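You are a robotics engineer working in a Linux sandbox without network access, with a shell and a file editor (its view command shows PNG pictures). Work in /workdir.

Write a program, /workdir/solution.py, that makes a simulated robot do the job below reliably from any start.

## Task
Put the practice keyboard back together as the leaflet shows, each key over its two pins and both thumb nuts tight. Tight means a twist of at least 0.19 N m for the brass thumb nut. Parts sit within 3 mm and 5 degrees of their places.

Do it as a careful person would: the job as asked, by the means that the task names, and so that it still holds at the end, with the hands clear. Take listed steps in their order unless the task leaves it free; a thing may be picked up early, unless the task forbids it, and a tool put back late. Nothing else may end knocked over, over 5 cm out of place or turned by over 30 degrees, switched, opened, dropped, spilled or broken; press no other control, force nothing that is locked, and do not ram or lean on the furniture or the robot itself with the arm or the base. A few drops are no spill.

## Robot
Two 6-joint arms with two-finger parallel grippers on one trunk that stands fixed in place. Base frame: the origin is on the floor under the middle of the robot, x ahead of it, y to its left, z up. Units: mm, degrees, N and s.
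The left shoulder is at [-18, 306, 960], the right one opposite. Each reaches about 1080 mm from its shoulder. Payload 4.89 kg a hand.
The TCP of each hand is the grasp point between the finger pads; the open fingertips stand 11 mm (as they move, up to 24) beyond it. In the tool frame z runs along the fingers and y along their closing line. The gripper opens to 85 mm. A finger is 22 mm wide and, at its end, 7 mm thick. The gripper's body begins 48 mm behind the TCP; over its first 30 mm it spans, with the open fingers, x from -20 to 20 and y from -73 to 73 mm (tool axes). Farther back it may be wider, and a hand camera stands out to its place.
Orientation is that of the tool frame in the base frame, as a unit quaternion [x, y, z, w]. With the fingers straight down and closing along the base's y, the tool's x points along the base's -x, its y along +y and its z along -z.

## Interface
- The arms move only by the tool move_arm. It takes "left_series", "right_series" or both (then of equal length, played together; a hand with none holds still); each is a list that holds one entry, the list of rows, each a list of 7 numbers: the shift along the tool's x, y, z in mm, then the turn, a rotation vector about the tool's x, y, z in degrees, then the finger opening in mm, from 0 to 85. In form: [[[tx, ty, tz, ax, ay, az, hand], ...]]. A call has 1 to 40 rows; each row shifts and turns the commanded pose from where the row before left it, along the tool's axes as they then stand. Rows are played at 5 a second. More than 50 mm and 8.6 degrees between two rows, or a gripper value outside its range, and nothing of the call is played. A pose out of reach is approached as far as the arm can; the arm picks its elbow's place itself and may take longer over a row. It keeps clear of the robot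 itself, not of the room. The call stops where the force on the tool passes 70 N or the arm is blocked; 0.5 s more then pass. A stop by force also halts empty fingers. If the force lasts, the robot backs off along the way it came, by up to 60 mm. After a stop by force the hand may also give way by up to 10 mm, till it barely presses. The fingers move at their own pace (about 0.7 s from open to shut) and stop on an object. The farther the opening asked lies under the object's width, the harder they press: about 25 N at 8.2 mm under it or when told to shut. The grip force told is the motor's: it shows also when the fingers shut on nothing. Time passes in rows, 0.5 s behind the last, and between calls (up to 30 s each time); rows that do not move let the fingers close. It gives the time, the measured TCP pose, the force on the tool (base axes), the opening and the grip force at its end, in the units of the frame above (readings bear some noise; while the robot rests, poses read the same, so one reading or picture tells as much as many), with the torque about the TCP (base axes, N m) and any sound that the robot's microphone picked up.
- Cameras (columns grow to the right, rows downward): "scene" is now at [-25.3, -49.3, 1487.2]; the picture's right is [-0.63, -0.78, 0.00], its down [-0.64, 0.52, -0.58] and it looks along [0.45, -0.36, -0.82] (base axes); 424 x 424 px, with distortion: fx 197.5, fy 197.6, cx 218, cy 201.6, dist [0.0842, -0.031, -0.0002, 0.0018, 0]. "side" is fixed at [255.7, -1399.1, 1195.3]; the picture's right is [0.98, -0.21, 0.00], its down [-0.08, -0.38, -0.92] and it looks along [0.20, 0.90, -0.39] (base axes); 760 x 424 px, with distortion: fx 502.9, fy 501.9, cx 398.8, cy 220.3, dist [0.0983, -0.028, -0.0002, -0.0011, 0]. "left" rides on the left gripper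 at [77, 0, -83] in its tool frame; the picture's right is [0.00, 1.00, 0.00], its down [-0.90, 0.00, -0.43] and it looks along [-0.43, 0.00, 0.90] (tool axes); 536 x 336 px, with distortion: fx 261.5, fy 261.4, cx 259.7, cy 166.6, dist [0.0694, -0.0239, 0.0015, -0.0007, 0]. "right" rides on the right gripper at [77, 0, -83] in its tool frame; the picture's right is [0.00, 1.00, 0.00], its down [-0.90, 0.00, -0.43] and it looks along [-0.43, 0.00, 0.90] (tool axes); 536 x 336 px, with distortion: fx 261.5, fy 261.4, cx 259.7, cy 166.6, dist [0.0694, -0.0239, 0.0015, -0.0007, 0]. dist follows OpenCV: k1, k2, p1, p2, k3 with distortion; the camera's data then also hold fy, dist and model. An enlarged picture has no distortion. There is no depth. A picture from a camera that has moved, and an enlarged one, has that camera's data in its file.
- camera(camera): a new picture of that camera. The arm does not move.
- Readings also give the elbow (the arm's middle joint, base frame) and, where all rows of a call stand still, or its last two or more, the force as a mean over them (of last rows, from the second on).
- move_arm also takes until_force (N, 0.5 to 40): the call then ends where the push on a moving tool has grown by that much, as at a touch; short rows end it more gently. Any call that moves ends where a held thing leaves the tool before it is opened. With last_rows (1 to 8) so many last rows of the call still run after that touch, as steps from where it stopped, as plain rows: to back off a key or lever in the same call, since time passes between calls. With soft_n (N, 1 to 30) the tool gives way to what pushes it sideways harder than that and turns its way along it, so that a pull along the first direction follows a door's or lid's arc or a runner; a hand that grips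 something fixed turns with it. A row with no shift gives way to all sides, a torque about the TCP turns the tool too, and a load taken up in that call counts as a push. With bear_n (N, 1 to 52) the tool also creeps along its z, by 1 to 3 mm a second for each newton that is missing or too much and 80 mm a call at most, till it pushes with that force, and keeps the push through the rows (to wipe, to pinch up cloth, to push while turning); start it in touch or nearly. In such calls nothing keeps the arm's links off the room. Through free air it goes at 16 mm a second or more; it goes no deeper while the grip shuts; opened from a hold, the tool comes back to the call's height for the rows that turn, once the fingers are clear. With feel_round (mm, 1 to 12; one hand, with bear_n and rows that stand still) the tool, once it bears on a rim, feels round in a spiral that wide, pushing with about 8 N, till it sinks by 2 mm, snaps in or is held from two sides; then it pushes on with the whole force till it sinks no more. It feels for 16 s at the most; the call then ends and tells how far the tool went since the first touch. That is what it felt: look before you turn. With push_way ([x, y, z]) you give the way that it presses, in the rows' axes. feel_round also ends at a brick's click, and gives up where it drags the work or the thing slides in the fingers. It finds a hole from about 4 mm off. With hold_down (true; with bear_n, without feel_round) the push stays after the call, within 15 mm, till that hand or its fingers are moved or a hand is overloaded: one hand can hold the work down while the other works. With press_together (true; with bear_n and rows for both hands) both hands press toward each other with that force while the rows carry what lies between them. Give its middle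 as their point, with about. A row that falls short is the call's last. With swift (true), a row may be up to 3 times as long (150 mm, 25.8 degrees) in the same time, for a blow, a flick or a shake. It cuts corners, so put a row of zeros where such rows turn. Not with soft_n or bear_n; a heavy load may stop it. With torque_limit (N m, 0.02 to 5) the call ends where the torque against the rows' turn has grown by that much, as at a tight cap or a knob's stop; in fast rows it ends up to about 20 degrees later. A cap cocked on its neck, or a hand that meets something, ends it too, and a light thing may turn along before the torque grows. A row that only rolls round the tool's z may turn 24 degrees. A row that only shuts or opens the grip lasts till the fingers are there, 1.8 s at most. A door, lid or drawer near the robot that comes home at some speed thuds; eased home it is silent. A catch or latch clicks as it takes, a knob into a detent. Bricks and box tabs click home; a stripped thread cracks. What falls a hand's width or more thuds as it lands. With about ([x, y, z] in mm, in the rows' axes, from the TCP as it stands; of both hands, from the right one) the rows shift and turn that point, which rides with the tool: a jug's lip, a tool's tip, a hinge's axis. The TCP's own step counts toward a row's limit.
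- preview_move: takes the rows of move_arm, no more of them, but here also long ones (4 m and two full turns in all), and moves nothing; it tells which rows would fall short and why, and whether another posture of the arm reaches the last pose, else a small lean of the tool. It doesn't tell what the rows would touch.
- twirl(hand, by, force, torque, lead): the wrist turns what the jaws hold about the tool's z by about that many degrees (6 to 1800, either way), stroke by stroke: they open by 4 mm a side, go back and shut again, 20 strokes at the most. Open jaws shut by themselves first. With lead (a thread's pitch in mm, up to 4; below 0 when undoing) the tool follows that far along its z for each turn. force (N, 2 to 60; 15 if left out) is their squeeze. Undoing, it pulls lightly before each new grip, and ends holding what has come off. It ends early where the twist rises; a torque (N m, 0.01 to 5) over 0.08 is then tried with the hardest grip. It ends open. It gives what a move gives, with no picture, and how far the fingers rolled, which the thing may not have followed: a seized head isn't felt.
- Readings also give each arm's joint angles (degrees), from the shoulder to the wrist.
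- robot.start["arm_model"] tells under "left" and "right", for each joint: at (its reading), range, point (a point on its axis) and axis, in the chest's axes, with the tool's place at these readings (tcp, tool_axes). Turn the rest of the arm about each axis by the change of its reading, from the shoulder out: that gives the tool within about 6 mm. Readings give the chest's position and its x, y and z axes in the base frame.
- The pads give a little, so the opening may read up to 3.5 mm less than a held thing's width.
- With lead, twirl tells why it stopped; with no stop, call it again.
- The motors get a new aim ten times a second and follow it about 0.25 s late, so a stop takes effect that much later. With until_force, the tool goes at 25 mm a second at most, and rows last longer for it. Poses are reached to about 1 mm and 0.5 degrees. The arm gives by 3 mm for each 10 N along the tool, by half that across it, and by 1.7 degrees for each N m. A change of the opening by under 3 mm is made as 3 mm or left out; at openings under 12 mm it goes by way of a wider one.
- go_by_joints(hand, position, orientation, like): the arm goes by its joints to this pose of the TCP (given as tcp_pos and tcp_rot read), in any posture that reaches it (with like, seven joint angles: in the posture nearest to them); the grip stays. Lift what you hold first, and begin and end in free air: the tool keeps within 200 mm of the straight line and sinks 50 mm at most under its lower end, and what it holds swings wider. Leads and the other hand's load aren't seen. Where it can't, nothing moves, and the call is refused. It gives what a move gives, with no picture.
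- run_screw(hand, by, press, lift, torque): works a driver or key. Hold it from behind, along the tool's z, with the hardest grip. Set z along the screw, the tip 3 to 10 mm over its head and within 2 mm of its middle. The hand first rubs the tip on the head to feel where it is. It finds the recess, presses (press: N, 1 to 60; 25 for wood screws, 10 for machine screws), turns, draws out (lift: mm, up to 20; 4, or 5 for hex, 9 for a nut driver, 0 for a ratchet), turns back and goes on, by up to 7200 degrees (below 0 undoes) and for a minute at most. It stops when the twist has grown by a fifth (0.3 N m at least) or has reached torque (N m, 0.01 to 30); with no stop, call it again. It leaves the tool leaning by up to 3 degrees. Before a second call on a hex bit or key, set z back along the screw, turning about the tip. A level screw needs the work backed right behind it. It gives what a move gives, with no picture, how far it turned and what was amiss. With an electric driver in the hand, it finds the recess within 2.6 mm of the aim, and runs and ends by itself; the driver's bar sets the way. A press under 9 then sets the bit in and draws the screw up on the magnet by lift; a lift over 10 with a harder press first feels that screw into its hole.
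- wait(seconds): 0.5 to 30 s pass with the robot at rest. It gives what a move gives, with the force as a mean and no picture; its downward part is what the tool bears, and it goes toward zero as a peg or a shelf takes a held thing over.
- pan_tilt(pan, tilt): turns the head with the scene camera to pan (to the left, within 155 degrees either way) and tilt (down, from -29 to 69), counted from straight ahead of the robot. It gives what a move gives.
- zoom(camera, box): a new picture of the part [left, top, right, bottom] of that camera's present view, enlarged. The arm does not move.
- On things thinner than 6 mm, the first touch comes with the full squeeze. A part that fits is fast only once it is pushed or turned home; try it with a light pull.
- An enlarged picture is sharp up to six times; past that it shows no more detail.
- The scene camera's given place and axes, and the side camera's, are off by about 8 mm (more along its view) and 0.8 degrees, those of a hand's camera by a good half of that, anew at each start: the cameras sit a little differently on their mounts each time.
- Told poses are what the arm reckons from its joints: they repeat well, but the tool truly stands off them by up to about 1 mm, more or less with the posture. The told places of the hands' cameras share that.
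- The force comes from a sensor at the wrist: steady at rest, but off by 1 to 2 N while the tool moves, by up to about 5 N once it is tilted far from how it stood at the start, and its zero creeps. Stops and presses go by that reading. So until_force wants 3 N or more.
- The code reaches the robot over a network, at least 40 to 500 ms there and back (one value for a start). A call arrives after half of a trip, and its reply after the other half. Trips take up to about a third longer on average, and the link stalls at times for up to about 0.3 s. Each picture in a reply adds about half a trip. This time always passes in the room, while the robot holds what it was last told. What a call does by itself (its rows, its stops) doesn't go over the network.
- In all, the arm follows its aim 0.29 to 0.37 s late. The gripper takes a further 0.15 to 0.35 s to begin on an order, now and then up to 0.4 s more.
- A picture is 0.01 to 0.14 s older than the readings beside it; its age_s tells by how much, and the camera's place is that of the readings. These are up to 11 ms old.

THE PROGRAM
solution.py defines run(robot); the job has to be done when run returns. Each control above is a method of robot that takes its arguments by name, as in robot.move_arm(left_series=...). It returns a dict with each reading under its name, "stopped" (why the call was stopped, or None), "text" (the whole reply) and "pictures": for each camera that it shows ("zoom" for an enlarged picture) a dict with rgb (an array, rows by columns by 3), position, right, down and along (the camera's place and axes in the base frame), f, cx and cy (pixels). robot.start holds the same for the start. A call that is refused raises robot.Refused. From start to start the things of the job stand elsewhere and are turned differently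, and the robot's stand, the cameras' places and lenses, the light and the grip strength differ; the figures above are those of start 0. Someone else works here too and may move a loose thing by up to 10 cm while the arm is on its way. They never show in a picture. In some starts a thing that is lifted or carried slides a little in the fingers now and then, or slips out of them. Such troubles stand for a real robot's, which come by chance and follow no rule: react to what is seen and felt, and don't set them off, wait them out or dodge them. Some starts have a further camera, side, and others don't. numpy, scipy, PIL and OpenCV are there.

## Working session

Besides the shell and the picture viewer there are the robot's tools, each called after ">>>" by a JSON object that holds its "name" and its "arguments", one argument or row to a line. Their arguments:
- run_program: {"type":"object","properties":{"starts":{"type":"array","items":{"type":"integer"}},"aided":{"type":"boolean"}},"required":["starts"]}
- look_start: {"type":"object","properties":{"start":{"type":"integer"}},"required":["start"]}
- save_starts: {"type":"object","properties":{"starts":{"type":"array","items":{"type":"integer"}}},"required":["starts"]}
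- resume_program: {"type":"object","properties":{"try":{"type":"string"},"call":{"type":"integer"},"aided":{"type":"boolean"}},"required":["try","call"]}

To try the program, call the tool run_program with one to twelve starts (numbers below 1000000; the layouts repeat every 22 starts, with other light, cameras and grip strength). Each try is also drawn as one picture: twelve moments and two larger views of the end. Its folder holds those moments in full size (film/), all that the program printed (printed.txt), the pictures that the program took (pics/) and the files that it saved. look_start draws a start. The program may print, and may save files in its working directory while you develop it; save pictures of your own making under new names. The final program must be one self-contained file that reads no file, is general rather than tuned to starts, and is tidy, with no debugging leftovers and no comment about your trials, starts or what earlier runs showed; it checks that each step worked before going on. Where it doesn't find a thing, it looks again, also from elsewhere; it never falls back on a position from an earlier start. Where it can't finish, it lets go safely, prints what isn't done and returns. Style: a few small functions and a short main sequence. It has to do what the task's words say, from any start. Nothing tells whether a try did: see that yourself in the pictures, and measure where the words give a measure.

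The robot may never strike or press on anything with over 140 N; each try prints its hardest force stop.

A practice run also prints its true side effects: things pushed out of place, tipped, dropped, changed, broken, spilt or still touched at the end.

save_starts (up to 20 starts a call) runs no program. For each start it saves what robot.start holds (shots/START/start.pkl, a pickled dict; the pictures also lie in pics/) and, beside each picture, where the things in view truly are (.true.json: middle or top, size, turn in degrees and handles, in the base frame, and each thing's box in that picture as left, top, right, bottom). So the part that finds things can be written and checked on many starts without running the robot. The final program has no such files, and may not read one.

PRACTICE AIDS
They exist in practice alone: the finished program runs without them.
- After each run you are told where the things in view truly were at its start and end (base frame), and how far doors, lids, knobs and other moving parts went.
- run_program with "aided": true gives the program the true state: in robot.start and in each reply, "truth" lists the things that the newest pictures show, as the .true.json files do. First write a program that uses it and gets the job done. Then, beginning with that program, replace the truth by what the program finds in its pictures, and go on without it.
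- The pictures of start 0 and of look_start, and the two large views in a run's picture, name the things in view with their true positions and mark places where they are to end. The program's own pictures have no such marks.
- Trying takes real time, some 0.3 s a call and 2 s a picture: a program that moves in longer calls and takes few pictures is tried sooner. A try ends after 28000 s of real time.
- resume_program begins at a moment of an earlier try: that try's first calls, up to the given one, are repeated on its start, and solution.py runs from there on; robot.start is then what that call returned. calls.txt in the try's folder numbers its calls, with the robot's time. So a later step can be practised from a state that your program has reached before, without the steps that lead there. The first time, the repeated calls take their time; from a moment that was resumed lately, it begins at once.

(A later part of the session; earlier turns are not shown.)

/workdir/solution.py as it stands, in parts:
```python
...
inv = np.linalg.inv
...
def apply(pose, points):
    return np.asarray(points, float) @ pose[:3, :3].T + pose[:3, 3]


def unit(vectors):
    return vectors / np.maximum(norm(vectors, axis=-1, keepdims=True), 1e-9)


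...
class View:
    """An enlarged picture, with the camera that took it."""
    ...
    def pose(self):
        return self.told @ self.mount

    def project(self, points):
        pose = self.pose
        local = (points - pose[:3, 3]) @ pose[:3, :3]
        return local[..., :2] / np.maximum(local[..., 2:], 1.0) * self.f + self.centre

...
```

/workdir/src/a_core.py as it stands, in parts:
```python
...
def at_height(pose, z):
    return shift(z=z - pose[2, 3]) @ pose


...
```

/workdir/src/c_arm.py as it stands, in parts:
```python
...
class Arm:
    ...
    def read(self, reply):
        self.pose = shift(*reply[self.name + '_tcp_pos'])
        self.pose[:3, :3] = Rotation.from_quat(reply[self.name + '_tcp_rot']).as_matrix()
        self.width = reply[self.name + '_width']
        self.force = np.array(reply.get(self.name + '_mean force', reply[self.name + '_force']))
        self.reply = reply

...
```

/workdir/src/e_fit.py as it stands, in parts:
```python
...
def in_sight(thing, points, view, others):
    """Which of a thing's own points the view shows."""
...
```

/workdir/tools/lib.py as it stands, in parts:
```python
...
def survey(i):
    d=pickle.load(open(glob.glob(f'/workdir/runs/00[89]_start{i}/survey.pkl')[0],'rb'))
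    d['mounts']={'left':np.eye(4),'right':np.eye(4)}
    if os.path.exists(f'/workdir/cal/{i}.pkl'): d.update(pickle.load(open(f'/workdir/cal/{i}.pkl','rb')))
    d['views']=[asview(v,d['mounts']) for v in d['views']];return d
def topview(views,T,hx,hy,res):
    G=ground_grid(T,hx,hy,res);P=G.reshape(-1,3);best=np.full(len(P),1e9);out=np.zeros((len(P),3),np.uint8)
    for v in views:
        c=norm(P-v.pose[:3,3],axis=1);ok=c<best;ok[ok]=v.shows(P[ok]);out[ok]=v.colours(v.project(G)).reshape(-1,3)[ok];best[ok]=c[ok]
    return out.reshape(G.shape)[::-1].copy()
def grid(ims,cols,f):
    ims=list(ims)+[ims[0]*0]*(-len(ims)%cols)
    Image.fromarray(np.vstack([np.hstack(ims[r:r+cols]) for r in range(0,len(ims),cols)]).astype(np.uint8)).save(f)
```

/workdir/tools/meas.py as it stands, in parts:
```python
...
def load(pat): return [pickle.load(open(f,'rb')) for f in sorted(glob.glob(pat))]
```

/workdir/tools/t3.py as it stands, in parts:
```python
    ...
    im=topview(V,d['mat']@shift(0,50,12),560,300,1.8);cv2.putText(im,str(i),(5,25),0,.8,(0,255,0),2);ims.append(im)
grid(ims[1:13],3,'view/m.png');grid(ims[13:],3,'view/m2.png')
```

```bash
cd /workdir; cat src/a_core.py src/b_shapes.py src/c_arm.py
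```

```text
"""Puts the practice keyboard back together in the order of its leaflet.

Lengths are in mm and angles in degrees. A pose is a 4 x 4 matrix in the base frame.
Things are found by fitting the edges of their shapes to the hand cameras' pictures.
"""
import itertools

import cv2
import numpy as np
from scipy import ndimage
from scipy.optimize import least_squares
from scipy.spatial.transform import Rotation

inv = np.linalg.inv
norm = np.linalg.norm


class Trouble(Exception):
    """A step did not work out."""


# ---------------------------------------------------------------- poses

def shift(x=0.0, y=0.0, z=0.0):
    pose = np.eye(4)
    pose[:3, 3] = x, y, z
    return pose


def turn(x=0.0, y=0.0, z=0.0):
    pose = np.eye(4)
    pose[:3, :3] = cv2.Rodrigues(np.radians([x, y, z]).astype(float))[0]
    return pose


def from_six(six):
    return shift(*six[:3]) @ turn(*six[3:6])


def to_six(pose):
    return np.r_[pose[:3, 3], Rotation.from_matrix(pose[:3, :3]).as_rotvec(degrees=True)]


def apply(pose, points):
    return np.asarray(points, float) @ pose[:3, :3].T + pose[:3, 3]


def unit(vectors):
    return vectors / np.maximum(norm(vectors, axis=-1, keepdims=True), 1e-9)


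def heading(vector):
    return np.degrees(np.arctan2(vector[1], vector[0]))


def angle(a, b):
    return np.degrees(np.arccos(np.clip(unit(np.asarray(a, float)) @ unit(np.asarray(b, float)), -1, 1)))


def at_height(pose, z):
    return shift(z=z - pose[2, 3]) @ pose


def corners(boxes):
    """The corners of boxes given as (x0, x1, y0, y1, z0, z1)."""
    return np.array([c for b in boxes for c in itertools.product(b[0:2], b[2:4], b[4:6])], float)


def distance(points, boxes):
    """Each point's distance from the nearest box; below zero inside it."""
    boxes = np.asarray(boxes, float)
    out = np.maximum(boxes[:, 0::2] - points[:, None], points[:, None] - boxes[:, 1::2])
    return (norm(np.maximum(out, 0), axis=2) + np.minimum(out.max(2), 0)).min(1)


def blocked(points, eye, boxes, grow):
    """Which points the boxes, grown all round, hide from the eye."""
    boxes = np.asarray(boxes, float)
    ray = (eye - points + 1e-9)[:, None]
    a = (boxes[:, 0::2] - grow - points[:, None]) / ray
    b = (boxes[:, 1::2] + grow - points[:, None]) / ray
    return (np.minimum(a, b).max(2).clip(0, None) < np.maximum(a, b).min(2).clip(None, 1)).any(1)


# ---------------------------------------------------------------- the kit's shapes

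def box_edges(boxes, spacing):
    """Samples of the outer edges of joined boxes: rows of point, direction and the two faces' normals."""
    axes, rows = np.eye(3), []
    for box, k, i, j in itertools.product(np.reshape(boxes, (-1, 3, 2)), range(3), (0, 1), (0, 1)):
        a, b = (k + 1) % 3, (k + 2) % 3
        length = box[k, 1] - box[k, 0]
        count = int(max(length / spacing, min(length / 3, 6)))
        for along in np.linspace(*box[k], count + 2)[1:-1]:
            point = axes[k] * along + axes[a] * box[a, i] + axes[b] * box[b, j]
            rows.append([point, axes[k], axes[a] * (2 * i - 1), axes[b] * (2 * j - 1)])
    rows = np.array(rows)
    aside = 0.2 * (rows[:, 2] - rows[:, 3])
    return rows[(distance(rows[:, 0] + aside, boxes) > 0) & (distance(rows[:, 0] - aside, boxes) > 0)]


def ring(x, y, z, radius, face=1, rim=False):
    """Edge samples of a circle on an upper or lower face, or round its rim."""
    rows = []
    for a in np.linspace(0, 2 * np.pi, 30 if rim else 12, endpoint=False):
        out, up = np.array([np.cos(a), np.sin(a), 0]), (0, 0, face)
        rows.append([out * radius + (x, y, z), np.cross(up, out), out if rim else up, up])
    return np.array(rows)


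def slot(x, y, z, width, length, face=1):
    """Edge samples of a rectangular hole in an upper or lower face."""
    rows = box_edges([(x - width / 2, x + width / 2, y - length / 2, y + length / 2, z - 1, z)], 2.2)
    rows = rows[rows[:, 0, 2] == z]
    rows[:, 2:] = 0, 0, face
    return rows


class Shape:
    """A thing's solid, the edges that show on it, and its marks: spots with a colour of their own.

    A part's y runs along it and its z up. The fingers close along x on its last box.
    """

    def __init__(self, name, colour, boxes, lines=(), marks=(), spacing=8.0, solid=True):
        self.name, self.colour, self.boxes, self.marks = name, colour, np.array(boxes, float), marks
        self.outline = box_edges(self.boxes, spacing)
        self.edges = np.vstack([*[self.outline] * solid, *lines])
        self.corners = corners(boxes)
        self.size = np.ptp(self.corners, axis=0)
        self.middle = self.corners.min(0) + self.size / 2


class Thing:
    def __init__(self, shape, pose):
        self.shape, self.pose = shape, pose

    @property
    def middle(self):
        return apply(self.pose, self.shape.middle)

    @property
    def corners(self):
        return apply(self.pose, self.shape.corners)

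    def distance(self, points):
        return distance(apply(inv(self.pose), points), self.shape.boxes)


def white_key(name, dot, offset, tail):
    return Shape(f'{name} dot key', 'white',
                 [(-11.25, 11.25, -78, -32, 0, 20), (offset - tail / 2, offset + tail / 2, -32, 82, 0, 20)],
                 [ring(0, -60, 20, 7.75), slot(offset, 50, 20, 5.6, 7), slot(offset, 50, 0, 5.6, 7, -1),
                  slot(0, -54, 0, 6.5, 14, -1)],
                 [((x, -60, 20), 1, dot) for x in (-6, 6)] + [((0, y, 0), -1, 'hole') for y in (-57, -51)]
                 + [((offset, 50, 20), 1, 'hole'), ((offset, 50, 0), -1, 'hole')])


def drilled(name, colour, boxes, holes, radius):
    top = boxes[0][5]
    return Shape(name, colour, boxes, [ring(0, y, z, radius, up) for y, z, up in holes(top)],
                 [((0, y, z), up, 'hole') for y, z, up in holes(top) if top > 5])


FRAME = Shape('key frame', 'red', [(-122, 122, -88, 88, 0, 14), (-94, 94, -66, -8, 14, 26.5), (-94, 94, 38, 62, 14, 26.5)])
PINS = Shape('pins', None, [(-109, -103, 69, 75, 14, 76), (103, 109, 69, 75, 14, 76), (-89, 85, 48, 52, 26.5, 54)])
KEYS = [white_key('red', 'red', -4.7, 13.1), white_key('orange', 'orange', 0, 13.1),
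        white_key('yellow', 'yellow', 4.7, 13.1), white_key('green', 'green', -5.04, 12.43),
        white_key('teal', 'teal', -1.68, 12.43), white_key('blue', 'blue', 1.68, 12.43),
        white_key('purple', 'purple', 5.04, 12.43), white_key('wide red', 'red', 0, 22.5)]
BLACK = Shape('black key', 'black', [(-6, 6, -31, 82, 0, 20), (-5.5, 5.5, -29, 41, 20, 32)],
              [slot(0, 50, 20, 5.8, 8), slot(0, 50, 0, 5.8, 8, -1)])
STRIP = drilled('contact strip', 'green', [(-12, 12, -90, 90, 0, 3), (-6, 6, -72, 72, 3, 11)],
                lambda top: [(-80, top, 1), (80, top, 1)], 3)
CHEEK = drilled('cheek block', 'brown', [(-11, 11, -78, 82, 0, 34)],
                lambda top: [(72, top, 1), (72, 0, -1), (-54, 0, -1)], 4)
RAIL = drilled('rail', 'brown', [(-11, 11, -117, 117, 0, 12)],
               lambda top: [(y, z, up) for y in (-106, 106) for z, up in ((top, 1), (0, -1))], 4)
NUT = Shape('thumb nut', 'brass', [(-9, 9, -9, 9, 0, 12), (-3, 3, -12.3, 12.3, 0, 12), (-12.3, 12.3, -3, 3, 0, 12)],
            [ring(0, 0, 12, 12.8, rim=True), ring(0, 0, 0, 12.8, -1, rim=True), ring(0, 0, 12, 3.25)],
            [((0, 0, 12), 1, 'hole')], solid=False)


# ---------------------------------------------------------------- arms and cameras

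UP = np.array([0.0, 0.0, 1.0])
DOWN = turn(y=180)
CAMERA = shift(77, 0, -83) @ turn(y=-25.4) @ turn(z=90)
WIDE_OPEN = 85.0


def tip_reach(opening):
    """How far the fingertips stand beyond the TCP."""
    return np.sqrt(58.0 ** 2 - (opening / 2 - 5) ** 2) - 33.7


def hand_boxes(opening):
    """Pads, finger backs, linkage, body and camera, in the tool's axes."""
    y, z = opening / 2, tip_reach(opening)
    side = [(-11, 11, y, y + 7, z - 38, z), (-8, 8, y + 7, y + 13.5, z - 38, z - 6.5),
            (-18, 18, max(y - 8, 0), y + 33, z - 56, z - 39), (-19, 19, 0, 65 + y / 4, -90, z - 56)]
    other = [(x0, x1, -y1, -y0, z0, z1) for x0, x1, y0, y1, z0, z1 in side]
    return side + other + [(-40, 40, -40, 40, -200, -90), (40, 100, -16, 16, -125, -80)]


class View:
    """An enlarged picture, with the camera that took it."""

    def __init__(self, picture, arm=None):
        self.rgb = picture['rgb'].astype(np.float32)
        self.f, self.centre = picture['f'], np.array([picture['cx'], picture['cy']])
        self.size = np.array(self.rgb.shape[1::-1])
        self.told = shift(*picture['position'])
        axes = np.column_stack([picture[k] for k in ('right', 'down', 'along')])
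        self.told[:3, :3] = Rotation.from_matrix(axes).as_matrix()
        self.mount = arm.mount if arm else np.eye(4)
        self.tool = arm.pose if arm else None
        self.fingers = hand_boxes(arm.width)[:8] if arm else None

    @property
    def pose(self):
        return self.told @ self.mount

    def project(self, points):
        pose = self.pose
        local = (points - pose[:3, 3]) @ pose[:3, :3]
        return local[..., :2] / np.maximum(local[..., 2:], 1.0) * self.f + self.centre

    def shows(self, points):
        """Which points lie in the picture and not behind the fingers."""
        pixels = self.project(points)
        inside = ((pixels > 2) & (pixels < self.size - 3)).all(1)
        if self.fingers and inside.any():
            back = inv(self.tool)
            inside[inside] = ~blocked(apply(back, points[inside]), apply(back, self.pose[:3, 3]), self.fingers, 1.5)
        return inside

    def colours(self, pixels):
        flat = pixels.reshape(len(pixels), -1, 2).astype(np.float32)
        found = cv2.remap(self.rgb, flat, None, cv2.INTER_LINEAR, borderMode=cv2.BORDER_REPLICATE)
        return found.reshape(*pixels.shape[:-1], 3)


class Arm:
    """One arm with its gripper and camera. `aim` is the commanded pose, `pose` the measured one."""

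    def __init__(self, robot, name):
        self.robot, self.name = robot, name
        self.side = 1.0 if name == 'left' else -1.0
        self.base = np.add(robot.start['arm_model'][name]['point'][0], robot.start['chest position'])
        self.lens = robot.start['pictures'][name]
        self.mount = np.eye(4)
        self.read(robot.start)
        self.aim, self.opening = self.pose.copy(), min(self.width, WIDE_OPEN)

    def read(self, reply):
        self.pose = shift(*reply[self.name + '_tcp_pos'])
        self.pose[:3, :3] = Rotation.from_quat(reply[self.name + '_tcp_rot']).as_matrix()
        self.width = reply[self.name + '_width']
        self.force = np.array(reply.get(self.name + '_mean force', reply[self.name + '_force']))
        self.reply = reply

    def posture(self, pose):
        """The span from shoulder to wrist, the wrist's two last angles, and the wrist's two joints."""
        mirror = np.array([1.0, -self.side, 1.0])
        y, z = pose[:3, 1] * mirror * -self.side, pose[:3, 2] * mirror
        wrist = (pose[:3, 3] - self.base) * mirror - 242 * z
        pan = np.arctan2(wrist[1], wrist[0]) - np.arcsin(min(1.0, 134 / norm(wrist[:2])))
        across = np.array([-np.sin(pan), np.cos(pan), 0.0])
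        link = unit(np.cross(z, across))
        inner = wrist - 100 * link
        span = norm(inner) * np.sign(np.cross(inner, across)[2] - 60)
        roll = np.degrees(np.arctan2(link @ y, across @ y / max(norm(np.cross(z, across)), 1e-6)))
        return span, angle(z, -across), roll, np.array([wrist, inner]) * mirror + self.base

    def reaches(self, pose):
        span, bend, roll, _ = self.posture(pose)
        return 135 < span < 808 and 25 < bend < 155 and abs(roll) < 171

    def route(self, goal):
        """Poses from here to the goal, round the shoulder and within the wrist's roll."""
        start, poses = self.aim, []
        swing = np.cross(start[:3, 2], goal[:3, 2])
        swing = unit(swing) * angle(start[:3, 2], goal[:3, 2])
        rolls = self.posture(start)[2], self.posture(goal)[2]
        ends = start[:3, 3] - self.base, goal[:3, 3] - self.base
        nearest = min(norm(ends[0][:2]), norm(ends[1][:2]), 380)
        for t in np.linspace(0, 1, 13)[1:-1]:
            place = (1 - t) * ends[0] + t * ends[1]
            place[:2] *= max(1.0, nearest / norm(place[:2]))
            pose = turn(*swing * t) @ start
            pose[:3, 3] = place + self.base
            missing = (1 - t) * rolls[0] + t * rolls[1] - self.posture(pose)[2]
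            poses.append(pose @ turn(z=-self.side * missing))
        return poses + [goal]

    def move(self, poses, opening=None, step=40.0, rest=0, **options):
        """Goes through the poses in even rows. Tells why it was stopped, if it was."""
        self.opening = self.opening if opening is None else float(np.clip(opening, 0, WIDE_OPEN))
        poses = [self.aim] + list(poses)
        legs = [to_six(inv(a) @ b) for a, b in zip(poses, poses[1:])]
        marks = np.cumsum([0] + [max(norm(leg[:3]) / step, norm(leg[3:]) / 8, 1e-6) for leg in legs])
        stops = []
        for at in np.interp(np.linspace(0, marks[-1], int(np.ceil(marks[-1])) + 1), marks, range(len(marks))):
            k = min(int(at), len(legs) - 1)
            stops.append(poses[k] @ from_six(legs[k] * (at - k)))
        stops += stops[-1:] * rest
        rows = [[*to_six(inv(a) @ b).round(4).tolist(), self.opening] for a, b in zip(stops, stops[1:])]
        for first in range(0, len(rows), 40):
            self.read(self.robot.move_arm(**{self.name + '_series': [rows[first:first + 40]]}, **options))
            self.aim = stops[min(first + 40, len(rows))]
            if self.reply['stopped']:
                self.aim = self.pose.copy()
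                break
        return self.reply['stopped']

    def go(self, *poses, **options):
        """A move through free air."""
        stopped = self.move(poses, **options)
        if stopped:
            raise Trouble(f'the {self.name} arm was {stopped}')

    def look(self, points=None):
        """A picture of the whole view, or enlarged round the given points."""
        size = np.array(self.lens['rgb'].shape[1::-1])
        low, high = np.zeros(2), size
        if points is not None:
            local = apply(inv(self.pose @ CAMERA @ self.mount), points)
            pixels = local[:, :2] / np.maximum(local[:, 2:], 1.0) * self.lens['f'] + [self.lens['cx'], self.lens['cy']]
            low = np.clip(pixels.min(0) - 12, 0, size - 40)
            high = np.clip(pixels.max(0) + 12, low + 40, size)
        reply = self.robot.zoom(camera=self.name, box=[int(v) for v in (*low, *high)])
        return View(reply['pictures']['zoom'], self)
```

```bash
cd /workdir; cat src/d_mat.py src/e_fit.py src/x_collect.py tools/lib.py tools/t4.py tools/mont.py
```

```text
MAT_HEIGHT = 759.0
MAT = (435.0, 183.0)


def blueness(rgb):
    return (rgb[..., 2] - rgb[..., 0]) / (rgb[..., 2] + rgb[..., 0] + 20)


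def ground_grid(pose, half_x, half_y, step):
    x, y = np.meshgrid(np.arange(-half_x, half_x + step, step), np.arange(-half_y, half_y + step, step))
    return apply(pose, np.stack([x, y, 0 * x], -1))


def spot_mat(view):
    """The mat is the rectangle that is blue inside and has wood round it. Its y points away from the robot."""
    eye, gaze = view.pose[:3, 3], view.pose[:3, 2]
    middle = eye + gaze * (MAT_HEIGHT - eye[2]) / gaze[2]
    best = (-np.inf, None)
    for yaw in np.arange(-180, 0, 2.0) + heading(middle):
        grid = ground_grid(shift(*middle) @ turn(z=yaw), 900, 650, 10)
        rgb = view.colours(view.project(grid))
        blue = blueness(rgb)
        vote = ((blue > -0.08) & (blue < 0.3) & (rgb.min(2) > 40)) - 1.0 * (blue < -0.15)
        sums = [cv2.boxFilter(vote, -1, (int(MAT[0] / 5) + rim, int(MAT[1] / 5) + rim), normalize=False)
                for rim in (-10, 0, 10)]
        score = (sums[1] - 0.7 * sums[0]) - (sums[2] - sums[1])
        score[norm(grid - middle, axis=2) > 350] = -np.inf
        if score.max() > best[0]:
            best = (score.max(), shift(*grid.reshape(-1, 3)[score.argmax()]) @ turn(z=yaw))
    return best[1]


# ---------------------------------------------------------------- fitting shapes to pictures

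def in_sight(thing, points, view, others):
    """Which of a thing's own points the view shows."""
    eye, world = view.pose[:3, 3], apply(thing.pose, points)
    seen = view.shows(world) & ~blocked(points, apply(inv(thing.pose), eye), thing.shape.boxes, -0.1)
    for other in others:
        if seen.any() and norm(other.middle - thing.middle) < (max(other.shape.size) + max(thing.shape.size)) * 0.6:
            back = inv(other.pose)
            seen[seen] = ~blocked(apply(back, world[seen]), apply(back, eye), other.shape.boxes, 0.5)
    return seen


def edge_profiles(thing, view, others, reach):
    """For each edge sample in sight: the contrast along a line across it, that line's step in mm,
    a pixel's size there, and how the sample moves along the line as the thing moves about its middle."""
    edges, eye = thing.shape.edges, apply(inv(thing.pose), view.pose[:3, 3])
    facing = np.einsum('nkj,nj->nk', edges[:, 2:], unit(eye - edges[:, 0]))
    edges = edges[facing.max(1) > 0.12]
    edges = edges[in_sight(thing, edges[:, 0], view, others)]
    if not len(edges):
        return None
    points, ray = edges[:, 0], edges[:, 0] - eye
    across = unit(np.cross(edges[:, 1], ray))
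    pixels, ahead, aside = (view.project(apply(thing.pose, points + d)) for d in (0, edges[:, 1], across))
    along = unit(ahead - pixels)
    normal = along[:, ::-1] * [1, -1]
    per_mm = ((aside - pixels) * normal).sum(1)
    step = np.maximum(reach / 24, 0.4 / abs(per_mm))
    line = pixels[:, None] + np.arange(-24, 25)[:, None] * (normal * (step * per_mm)[:, None])[:, None]
    rgb = view.colours(line[:, None] + np.array([-1.3, 0, 1.3])[:, None, None] * along[:, None, None]).mean(1)
    slope = norm(ndimage.gaussian_filter1d(np.sqrt(rgb + 15), 1.3, axis=1, order=1), axis=2)
    contrast = slope / np.minimum(step * abs(per_mm), 1.0)[:, None]
    lever = np.radians(np.cross(points - thing.shape.middle, across))
    return contrast, step, 1 / abs(per_mm), np.hstack([across, lever])


def edge_peaks(contrast, step):
    """The places (mm) and weights (0 to 1) of the clearest edges on each line."""
    left, mid, right = contrast[:, :-2], contrast[:, 1:-1], contrast[:, 2:]
    height = mid * ((mid > left) & (mid >= right))
    best = np.argsort(-height, axis=1)[:, :5]
    left, mid, right, height = (np.take_along_axis(a, best, 1) for a in (left, mid, right, height))
    places = best - 23 + 0.5 * (left - right) / np.minimum(left - 2 * mid + right, -1e-6)
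    return places.clip(-24, 24) * step[:, None], height ** 2 / (height ** 2 + 0.4 ** 2)


def coarse_step(places, weights, pixel, motion, slack):
    """The move within the slack that lays most samples on edges, by a narrowing random search."""
    draw = np.random.default_rng(0)
    line = np.arange(-80, 81) * 0.25
    moves = np.zeros((1, 6))
    for blur, spread in ((2.0, 0.6), (1.5, 0.3), (1.0, 0.15), (0.7, 0.07)):
        width = np.maximum(blur, 0.7 * pixel)[:, None, None]
        gain = (weights[..., None] * np.exp(-0.5 * ((line - places[..., None]) / width) ** 2)).max(1)
        tries = moves[draw.integers(len(moves), size=700)] + draw.normal(size=(700, 6)) * slack * spread
        tries = np.vstack([moves, tries])
        index = (tries @ motion.T * 4 + 80.5).astype(int).clip(0, 160)
        score = gain[np.arange(len(gain)), index].mean(1) - 0.01 * ((tries / slack) ** 2).sum(1)
        moves = tries[np.argsort(-score)[:25]]
    return moves[0]


def fine_step(places, weights, pixel, motion, slack, gone):
    """The least-squares move onto the nearest edges, and the share of samples that then lie on one."""
    move = np.zeros(6)
    for blur in (1.0, 0.7, 0.5, 0.35, 0.25, 0.25):
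        width = np.maximum(blur, 0.6 * pixel)
        share = weights * np.exp(-0.5 * ((places - (motion @ move)[:, None]) / width[:, None]) ** 2)
        share /= share.sum(1, keepdims=True) + 0.15
        trust = share / (0.5 + pixel[:, None]) ** 2 * 4
        move = np.linalg.solve(motion.T * trust.sum(1) @ motion + np.diag(slack ** -2.0),
                               motion.T @ (trust * places).sum(1) - gone * slack ** -2.0)
    miss = (places - (motion @ move)[:, None]) / np.maximum(0.5, 0.8 * pixel)[:, None]
    return move, (weights * np.exp(-0.5 * miss ** 2)).max(1).sum() / (len(miss) + 5)


def fit(thing, views, slack, others=(), searches=1):
    """Moves a copy of the thing onto its edges in the views, by about the slack (mm and degrees, in
    its own axes). Gives the copy and the share of its edges that were found."""
    slack, centre = np.array(slack, float), shift(*thing.shape.middle)
    fitted, support = Thing(thing.shape, thing.pose), 0.0
    for coarse in [True] * searches + [False] * 2:
        reach = min(20.0, 2.2 * slack[:3].max()) if coarse else 2.5
        found = [p for p in (edge_profiles(fitted, view, others, reach) for view in views) if p]
        if not found:
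            return fitted, 0.0
        contrast, step, pixel, motion = (np.concatenate(column) for column in zip(*found))
        places, weights = edge_peaks(contrast, step)
        if coarse:
            move = coarse_step(places, weights, pixel, motion, slack)
        else:
            gone = to_six(inv(thing.pose @ centre) @ fitted.pose @ centre)
            move, support = fine_step(places, weights, pixel, motion, slack, gone)
        fitted.pose = fitted.pose @ centre @ from_six(move) @ inv(centre)
    return fitted, support


def solve_mount(mount, frame, views):
    """Corrects a camera's mount in place so that its views agree on where the frame is."""
    fits = [(view, *fit(frame, [view], (12, 12, 6, 1, 1, 3), searches=2)) for view in views]
    fits = [(view, seen) for view, seen, support in fits if support > 0.55]
    if len(fits) < 4:
        raise Trouble('the key frame does not show clearly')
    pixels = [view.project(seen.corners) for view, seen in fits]
    level = shift(*frame.pose[:3, 3]) @ turn(z=heading(frame.pose[:3, 0]))

    def misses(x):
        mount[:] = from_six(x[:6])
        points = apply(level @ from_six(x[6:]), FRAME.corners)
        rows = [(view.project(points) - seen).ravel() * 300 / view.f for (view, _), seen in zip(fits, pixels)]
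        return np.concatenate(rows + [x[:3] / 5, x[3:6] / 0.5, x[9:11] / 0.5])

    best = least_squares(misses, np.zeros(12), loss='soft_l1', f_scale=0.5).x
    return Thing(FRAME, level @ from_six(best[6:])), np.std(misses(best))


import pickle, json
def eye_pose(target, far, yaw, pitch=0.0, roll=0.0, aside=0.0):
    """The tool's pose in which its camera sees the target clear of the fingers."""
    pose = turn(z=yaw) @ DOWN @ turn(y=pitch) @ turn(x=roll)
    seen = apply(pose @ CAMERA, [aside, -0.18 * far, far])
    return shift(*(target - seen)) @ pose

def run(robot):
    arms = [Arm(robot, n) for n in ('right', 'left')]
    mat = spot_mat(View(robot.start['pictures']['scene']))
    out = []
    def park(a):
        a.go(at_height(a.aim, max(a.aim[2, 3], 1080)))
        a.go(*a.route(shift(330, a.side * 640, 1100) @ turn(z=a.side * 30) @ DOWN))
    def shot(a, tag, pts=None):
        before = a.pose.copy(); v = a.look(pts); v.rgb = v.rgb.astype(np.uint8)
        out.append(dict(v.__dict__, tag=tag, arm=a.name, before=before))
    for a in arms: park(a)
    fr = [t for t in robot.start['truth'] if t['name'] == 'key frame'][0]
    F = shift(*fr['centre'][:2], 762) @ turn(z=fr['yaw'])
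    spots = [apply(mat, [u, v, 0]) for k, u in enumerate((400, 200, 0, -200, -400)) for v in (-100, 140)[::1 - 2 * (k % 2)]]
    yaw = heading(mat[:3, 1])
    for a in arms:
        o = arms[a is arms[0]]
        for s in spots:
            if norm(s - a.base) + 125 * a.side < norm(s - o.base) + 125 * o.side:
                c = [p for p in (eye_pose(s, 330, yaw + d, t) for t in (0, -10, 10, -20, -30, 20) for d in (0, -25, 25, -50, 50)) if a.reaches(p)]
                if not c: print('no view', s); continue
                a.go(*a.route(c[0]), rest=2); shot(a, 'survey')
        h = heading(F[:3, 3] - a.base)
        for y, p, r, s in [(-75, 0, 0, 0), (0, -25, 0, -110), (0, 22, 0, 0), (0, 0, 20, 110), (0, 0, -20, -110), (75, 0, 0, 0)]:
            c = [q for q in (eye_pose(F[:3, 3] + [0, 0, 20], 290, h + y, p - k, r, s) for k in (0, 10, 20)) if a.reaches(q)]
            if c:
                a.go(*a.route(c[0]), rest=2); shot(a, 'cal', apply(F, corners([(-122, 122, -88, 88, 0, 26)])))
        park(a)
    pickle.dump(dict(views=out, mat=mat, truth=robot.start['truth'], start={k: v for k, v in robot.start.items()}), open('survey.pkl', 'wb'))
import pickle,glob,sys,time,os
from PIL import Image
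for f in sorted(glob.glob('/workdir/src/[a-w]_*.py')): exec(compile(open(f).read(),f,'exec'))
np.set_printoptions(precision=2,suppress=True,linewidth=190)
def asview(d,mounts=None):
    v=View.__new__(View);v.__dict__.update(d);v.rgb=v.rgb.astype(np.float32)
    if mounts: v.mount=mounts[d['arm']]
    return v
def survey(i):
    d=pickle.load(open(glob.glob(f'/workdir/runs/00[89]_start{i}/survey.pkl')[0],'rb'))
    d['mounts']={'left':np.eye(4),'right':np.eye(4)}
    if os.path.exists(f'/workdir/cal/{i}.pkl'): d.update(pickle.load(open(f'/workdir/cal/{i}.pkl','rb')))
    d['views']=[asview(v,d['mounts']) for v in d['views']];return d
def topview(views,T,hx,hy,res):
    G=ground_grid(T,hx,hy,res);P=G.reshape(-1,3);best=np.full(len(P),1e9);out=np.zeros((len(P),3),np.uint8)
    for v in views:
        c=norm(P-v.pose[:3,3],axis=1);ok=c<best;ok[ok]=v.shows(P[ok]);out[ok]=v.colours(v.project(G)).reshape(-1,3)[ok];best[ok]=c[ok]
    return out.reshape(G.shape)[::-1].copy()
def grid(ims,cols,f):
    ims=list(ims)+[ims[0]*0]*(-len(ims)%cols)
    Image.fromarray(np.vstack([np.hstack(ims[r:r+cols]) for r in range(0,len(ims),cols)]).astype(np.uint8)).save(f)
exec(open('tools/lib.py').read())
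for i in range(22):
    if os.path.exists(f'cal/{i}.pkl'): os.remove(f'cal/{i}.pkl')
    d=survey(i);t=d['truth'][0];F=Thing(FRAME,shift(*t['centre'][:2],762)@turn(z=t['yaw']));out={}
    for a in('right','left'):
        V=[v for v in d['views'] if v.arm==a and v.shows(apply(F.pose,FRAME.edges[:,0])).mean()>.7]
        if len(V)<4: continue
        t0=time.time();G,e=solve_mount(d['mounts'][a],Thing(FRAME,F.pose@from_six([3,-3,0,0,0,1])),V);t0=time.time()-t0
        S=[fit(G,[v],(2,2,2,1,1,1),searches=0) for v in V];out[a]=G.pose
        print(i,a[0],len(V),to_six(d['mounts'][a]),to_six(inv(F.pose)@G.pose),round(e,2),'sup %.2f'%min(s for _,s in S),abs(np.array([g.middle-G.middle for g,_ in S])).max(0),round(t0,1))
    pickle.dump(dict(mounts=d['mounts'],frames=out),open(f'cal/{i}.pkl','wb'))
import sys,numpy as np
from PIL import Image,ImageDraw
out=sys.argv[1];cols=int(sys.argv[2]);sc=float(sys.argv[3]);fs=sys.argv[4:]
ims=[Image.open(f).convert('RGB') for f in fs]
ims=[i.resize((int(i.width*sc),int(i.height*sc)),Image.LANCZOS) for i in ims]
w=max(i.width for i in ims);h=max(i.height for i in ims)
M=Image.new('RGB',(w*cols,h*((len(ims)+cols-1)//cols)))
for k,i in enumerate(ims):
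    ImageDraw.Draw(i).text((2,2),fs[k].split('/')[-1][:-4],fill=(255,255,0))
    M.paste(i,(k%cols*w,k//cols*h))
M.save(out)
```

```bash
cd /workdir; ls runs/006_start0 | head -100; ls runs/007_start0; cat tools/meas.py; cat tools/base.py; ls view | head -50
```

```text
A_0.pkl
A_0.png
A_1.pkl
A_1.png
B_0.pkl
B_0.png
B_1.pkl
B_1.png
C2_0.pkl
C2_0.png
C2_1.pkl
C2_1.png
C_0.pkl
C_0.png
C_1.pkl
C_1.png
C_2.pkl
C_2.png
C_3.pkl
C_3.png
D_0.pkl
D_0.png
D_1.pkl
D_1.png
E_0.pkl
E_0.png
E_1.pkl
E_1.png
E_2.pkl
E_2.png
E_3.pkl
E_3.png
F_0.pkl
F_0.png
F_1.pkl
F_1.png
G_0.pkl
G_0.png
G_1.pkl
G_1.png
black_0.pkl
black_0.png
black_1.pkl
black_1.png
black_2.pkl
black_2.png
black_3.pkl
black_3.png
black_4.pkl
black_4.png
black_5.pkl
black_5.png
calls.txt
cheek_0.pkl
cheek_0.png
cheek_1.pkl
cheek_1.png
cheek_2.pkl
cheek_2.png
cheek_3.pkl
cheek_3.png
det03_0.pkl
det03_0.png
det03_1.pkl
det03_1.png
det03_2.pkl
det03_2.png
det03_3.pkl
det03_3.png
det03_4.pkl
det03_4.png
det06_0.pkl
det06_0.png
det06_1.pkl
det06_1.png
det06_2.pkl
det06_2.png
det06_3.pkl
det06_3.png
det06_4.pkl
det06_4.png
det09_0.pkl
det09_0.png
det09_1.pkl
det09_1.png
det09_2.pkl
det09_2.png
det09_3.pkl
det09_3.png
det09_4.pkl
det09_4.png
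film
film.png
frame00.pkl
frame00.png
frame01.pkl
frame01.png
frame02.pkl
frame02.png
frame03.pkl
calls.txt
film
film.png
gx00.pkl
gx00.png
gx22.pkl
gx22.png
gx40.pkl
gx40.png
gx85.pkl
gx85.png
gy00.pkl
gy00.png
held.pkl
held.png
held2.pkl
held2.png
held3.pkl
held3.png
own12.pkl
own12.png
own22.pkl
own22.png
own40.pkl
own40.png
own85.pkl
own85.png
pics
printed.txt
solution.py
under.pkl
under.png
import numpy as np,cv2,pickle,glob
from scipy.spatial.transform import Rotation as Rot
from scipy.optimize import least_squares
from scipy.ndimage import map_coordinates,gaussian_filter1d
from PIL import Image
np.set_printoptions(precision=2,suppress=True,linewidth=170)
def T6(v):
    T=np.eye(4);T[:3,:3]=Rot.from_rotvec(v[3:6],degrees=True).as_matrix();T[:3,3]=v[:3];return T
def v6(T): return np.r_[T[:3,3],Rot.from_matrix(T[:3,:3]).as_rotvec(degrees=True)]
inv=np.linalg.inv
def camT(p):
    T=np.eye(4);T[:3,:3]=Rot.from_matrix(np.array([p['right'],p['down'],p['along']]).T).as_matrix();T[:3,3]=p['position'];return T
def ap(T,P): return P@T[:3,:3].T+T[:3,3]
def proj(p,T,P):
    q=ap(T,np.asarray(P,float));return q[...,:2]/q[...,2:]*p['f']+[p['cx'],p['cy']]
def boxedges(b,n=24):
    x0,x1,y0,y1,z0,z1=b;c=[(x0,y0),(x1,y0),(x1,y1),(x0,y1)];N=[(0,-1,0),(1,0,0),(0,1,0),(-1,0,0)];out=[]
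    t=np.linspace(.06,.94,n)[:,None]
    for i in range(4):
        a,b_=c[i],c[(i+1)%4]
        for A,B,n1,n2,tt in[((*a,z1),(*b_,z1),N[i],(0,0,1),t),((*a,z0),(*b_,z0),N[i],(0,0,-1),t[::2]),((*a,z0),(*a,z1),N[i],N[i-1],t[4:-4:5])]:
            A=np.array(A,float);B=np.array(B,float);k=len(tt)
            out.append(np.c_[A+(B-A)*tt,np.tile((B-A)/np.linalg.norm(B-A),(k,1)),np.tile(n1,(k,1)),np.tile(n2,(k,1))])
    return np.vstack(out)
def hidden(P,c,boxes):
    h=np.zeros(len(P),bool)
    for b in boxes:
        lo=np.array(b[0::2])+.05;hi=np.array(b[1::2])-.05;d=c-P+1e-9
        t0=(lo-P)/d;t1=(hi-P)/d
        h|=np.maximum(np.minimum(t0,t1).max(1),0)<np.minimum(np.maximum(t0,t1).min(1),1)
    return h
def search(p,T,E,boxes,r):
    c=inv(T)[:3,3];P=E[:,:3];v=c-P;v/=np.linalg.norm(v,axis=1)[:,None]
    a=(v*E[:,6:9]).sum(1);b=(v*E[:,9:12]).sum(1)
    ok=(np.maximum(a,b)>.25)&~hidden(P,c,boxes)
    uv=proj(p,T,P);d=proj(p,T,P+E[:,3:6]*.1)-uv;d/=np.linalg.norm(d,axis=1)[:,None];n=d[:,::-1]*[1,-1]
    H,W=p['rgb'].shape[:2];ok&=(uv>4).all(1)&(uv<[W-5,H-5]).all(1)
    s=np.arange(-r-1,r+1.01,.25);im=p['rgb'].astype(np.float32);pr=0
    for o in(-2,-1,0,1,2):
        q=(uv[:,None]+n[:,None]*s[:,None]+d[:,None]*o).astype(np.float32)
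        pr=pr+cv2.remap(im,q[...,0],q[...,1],cv2.INTER_CUBIC,borderMode=cv2.BORDER_REPLICATE)/5
    g=np.linalg.norm(gaussian_filter1d(pr,2.5,axis=1,order=1),axis=2)*4
    k=g[:,3:-3].argmax(1)+3;i=np.arange(len(k));g0,g1,g2=g[i,k-1],g[i,k],g[i,k+1]
    ok&=(g1>8)&(g1>=g0)&(g1>=g2)
    off=s[k]+.25*.5*(g0-g2)/np.minimum(g0-2*g1+g2,-1e-6)
    return np.where(ok)[0],(uv+n*off[:,None])[ok],n[ok]
def draw(p,T,P,sc=2,col=(0,255,0),im=None):
    if im is None: im=cv2.resize(p['rgb'],None,fx=sc,fy=sc,interpolation=cv2.INTER_CUBIC)
    for u in proj(p,T,P): cv2.circle(im,tuple(int(round(x)) for x in (u+.5)*sc-.5),1,col,-1)
    return im
def ortho(p,T,z,x0,x1,y0,y1,res):
    X,Y=np.meshgrid(np.arange(x0,x1,res),np.arange(y0,y1,res));uv=proj(p,T,np.stack([X,Y,X*0+z],-1)).astype(np.float32)
    return cv2.remap(p['rgb'],uv[...,0],uv[...,1],cv2.INTER_CUBIC)
def load(pat): return [pickle.load(open(f,'rb')) for f in sorted(glob.glob(pat))]
import numpy as np, json, pickle
from PIL import Image
from scipy.spatial.transform import Rotation as Rot
DOWN=np.diag([-1.,1,-1])
def down(yaw,pitch=0,roll=0):
    return Rot.from_euler('z',yaw,degrees=True).as_matrix()@DOWN@Rot.from_euler('yx',[pitch,roll],degrees=True).as_matrix()
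class Arm:
    def __init__(s,robot,name):
        s.robot=robot;s.name=name;s.take(robot.start);s.p=s.mp.copy();s.R=s.mR.copy();s.w=min(85,robot.start[name+'_width'])
    def take(s,r):
        s.r=r;s.mp=np.array(r[s.name+'_tcp_pos']);s.mR=Rot.from_quat(r[s.name+'_tcp_rot']).as_matrix()
    def go(s,p=None,R=None,w=None,step=45,hold=0,**k):
        p=s.p if p is None else np.array(p,float);R=s.R if R is None else R;w=s.w if w is None else w
        rv=Rot.from_matrix(s.R.T@R).as_rotvec(degrees=True)
        n=int(max(1,np.ceil(np.linalg.norm(p-s.p)/step),np.ceil(np.linalg.norm(rv)/8)))
        rows=[];Rc=s.R
        for i in range(n):
            rows.append([*map(float,Rc.T@(p-s.p)/n),*map(float,rv/n),w]);Rc=Rc@Rot.from_rotvec(rv/n,degrees=True).as_matrix()
        rows+=[[0,0,0,0,0,0,w]]*hold
        for i in range(0,len(rows),40):
            r=s.robot.move_arm(**{s.name+'_series':[rows[i:i+40]]},**k)
        s.take(r);s.p=p;s.R=R;s.w=w
        if r['stopped'] or np.linalg.norm(p-s.mp)>3 or getattr(s,'v',0): print('go',np.round(p,1),'->',s.mp,np.round(Rot.from_matrix(R.T@s.mR).as_rotvec(degrees=True),2),r['stopped'],r[s.name+'_force'],r[s.name+'_width'],r['clock'])
        if r['stopped']: s.p=s.mp.copy()
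        return r
    def cam_at(s,c,R,**k):
        return s.go(np.array(c)-R@np.array([77,0,-83.]),R,**k)
CAMP=np.array([77,0,-83.]);_a=np.radians(25.4)
CAMR=np.array([[0,1,0],[-np.cos(_a),0,-np.sin(_a)],[-np.sin(_a),0,np.cos(_a)]])
LOG=[]
def boxpts(c,s,yaw=0):
    return np.array([[x,y,z] for x in(-.5,.5) for y in(-.5,.5) for z in(-.5,.5)])*s@Rot.from_euler('z',yaw,degrees=True).as_matrix().T+c
def shot(a,pts,tag):
    k=a.robot.start['pictures'][a.name]
    if pts is None: box=[0,0,536,336]
    else:
        q=((np.array(pts)-a.mp)@a.mR-CAMP)@CAMR.T;uv=q[:,:2]/q[:,2:]*k['f']+[k['cx'],k['cy']]
        lo=np.maximum(uv.min(0)-5,0);hi=np.minimum(uv.max(0)+5,[536,336]);box=[int(v) for v in (*lo,*hi)]
    try: p=a.robot.zoom(camera=a.name,box=box)['pictures']['zoom']
    except a.robot.Refused as e: print(tag,box,e);return
    p=dict(p,tag=tag,tp=a.mp,tR=a.mR,box=box,arm=a.name);LOG.append(p)
    Image.fromarray(p['rgb']).save(f'{tag}.png')
    pickle.dump(p,open(f'{tag}.pkl','wb'))
def aim(a,target,dist,yaw,pitch,roll=0,up=8):
    R=down(yaw,pitch,roll)
    d=R@(CAMR[2]*np.cos(np.radians(up))-CAMR[1]*np.sin(np.radians(up)))
    return a.cam_at(np.array(target)-d*dist,R,hold=3)
m.png
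m2.png
m3.png
scenes0.png
scenes1.png
```

View /workdir/start0/pics/000_side.png

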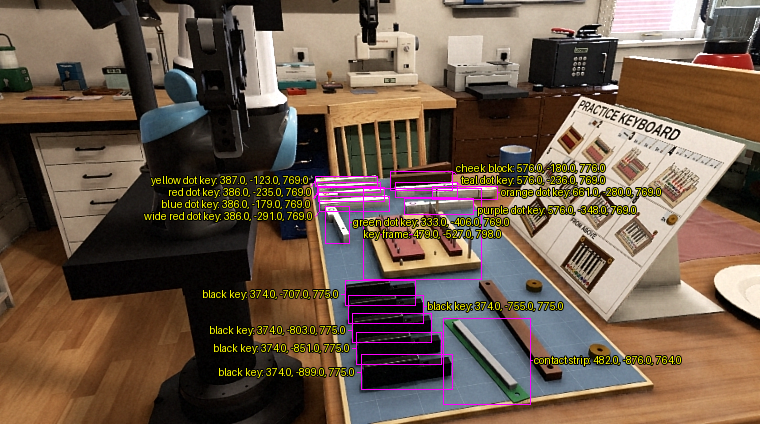

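```bash
cd /workdir; cat > tools/t5.py <<'E'
exec(open('tools/lib.py').read())
ims=[]
for i in map(int,sys.argv[1:]):
    d=survey(i);V=[v for v in d['views'] if v.tag=='survey']
    im=topview(V,at_height(d['mat'],765),560,290,1.4);cv2.putText(im,str(i),(5,25),0,.9,(255,255,0),2);ims.append(im)
grid(ims,2,'view/m.png')
E
python tools/t5.py 0 1 2 3 4 5
```

```text
(no output)
```

View /workdir/view/m.png

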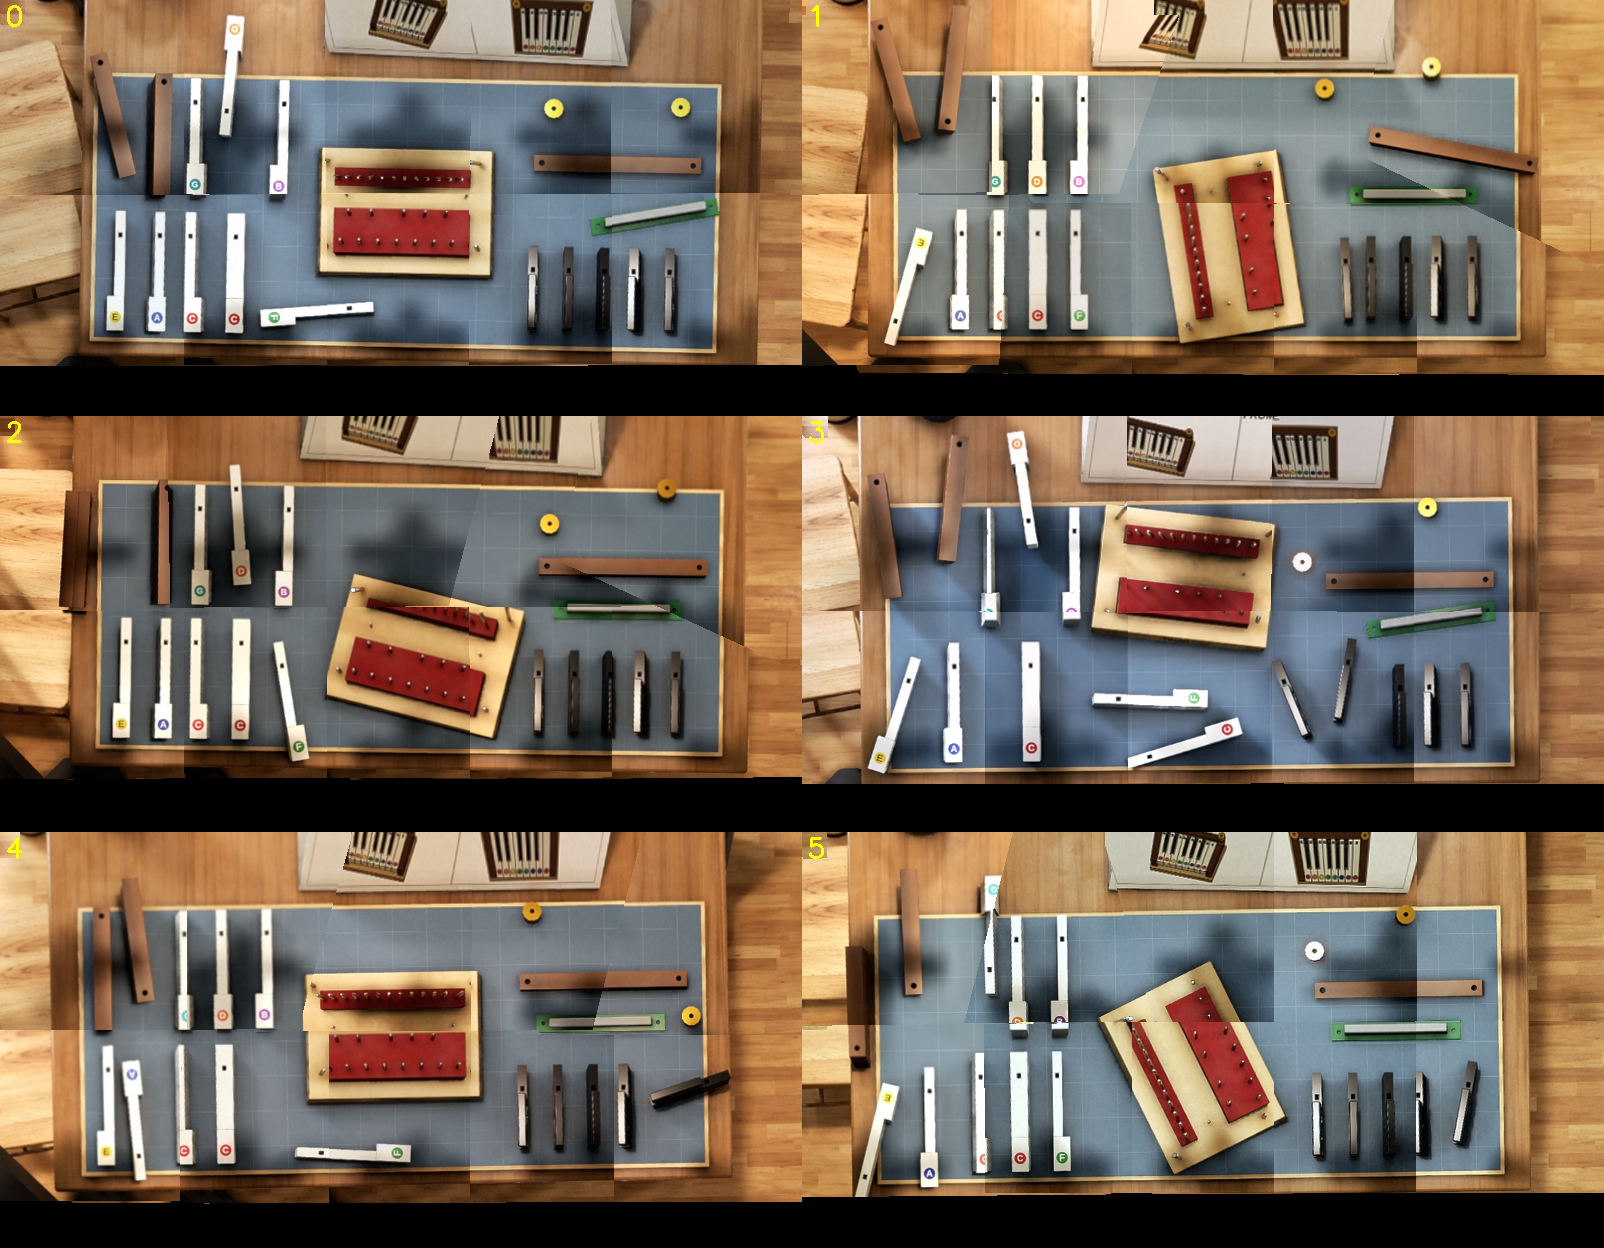

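```bash
cd /workdir; cat >> tools/lib.py <<'E'
def closeups(name):
    m=pickle.load(open('/workdir/cal/0.pkl','rb'))['mounts']['right'];out=[]
    for f in sorted(glob.glob(f'/workdir/runs/006_start0/{name}_?.pkl')):
        v=View(pickle.load(open(f,'rb')));v.mount=m;out.append(v)
    return out
def overlay(v,things,sc=1,col=(0,255,0)):
    im=cv2.resize(v.rgb.astype(np.uint8),None,fx=sc,fy=sc,interpolation=cv2.INTER_CUBIC)
    for t in things:
        E=t.shape.edges;eye=apply(inv(t.pose),v.pose[:3,3])
        E=E[np.einsum('nkj,nj->nk',E[:,2:],unit(eye-E[:,0])).max(1)>.1];E=E[in_sight(t,E[:,0],v,())]
        for u in v.project(apply(t.pose,E[:,0])): cv2.circle(im,tuple(int(round(x)) for x in (u+.5)*sc-.5),1 if sc>=1 else 0,col,-1)
    return im
def pad(im,w=536,h=336):
    o=np.zeros((h,w,3),np.uint8);o[:min(h,im.shape[0]),:min(w,im.shape[1])]=im[:h,:w];return o
E
cat > tools/t6.py <<'E'
exec(open('tools/lib.py').read())
ims=[]
for n in('black','strip','rail','nut','cheek'):
    V=closeups(n);print(n,len(V),[v.rgb.shape for v in V])
    ims+=[pad(v.rgb.astype(np.uint8)) for v in V[:6]]
grid([cv2.resize(i,None,fx=.7,fy=.7,interpolation=cv2.INTER_AREA) for i in ims],4,'view/m.png')
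E
python tools/t6.py; grep -n "black\|strip\|rail\|nut\|cheek" runs/006_start0/solution.py
```

```text
black 6 [(332, 536, 3), (332, 536, 3), (332, 536, 3), (332, 536, 3), (332, 536, 3), (332, 536, 3)]
strip 4 [(332, 536, 3), (332, 536, 3), (332, 536, 3), (332, 536, 3)]
rail 4 [(332, 536, 3), (332, 536, 3), (332, 536, 3), (332, 536, 3)]
nut 4 [(332, 536, 3), (332, 536, 3), (332, 536, 3), (332, 536, 3)]
cheek 4 [(332, 536, 3), (332, 536, 3), (332, 536, 3), (332, 536, 3)]
63:      'cheek':([576,-180,776],[160,22,34],0),'black':([374,-899,775],[113,12,32],0),'strip':([482,-876,764],[180,24,11],100),'rail':([565,-820,764],[250,30,11],90),'nut':([635,-720,764],[50,50,11],0)}
66:        if n in('cheek','black','strip','rail','nut','C','E'): views+=[(-45,-15),(0,0)] if abs(y)<45 else [(-45,-15),(-80,0)]
67:        if n=='black': views+=[(45,-20),(85,-30)]
69:            aim(a,c,260 if n in('D','cheek','nut') else 220,yaw,pitch)
```

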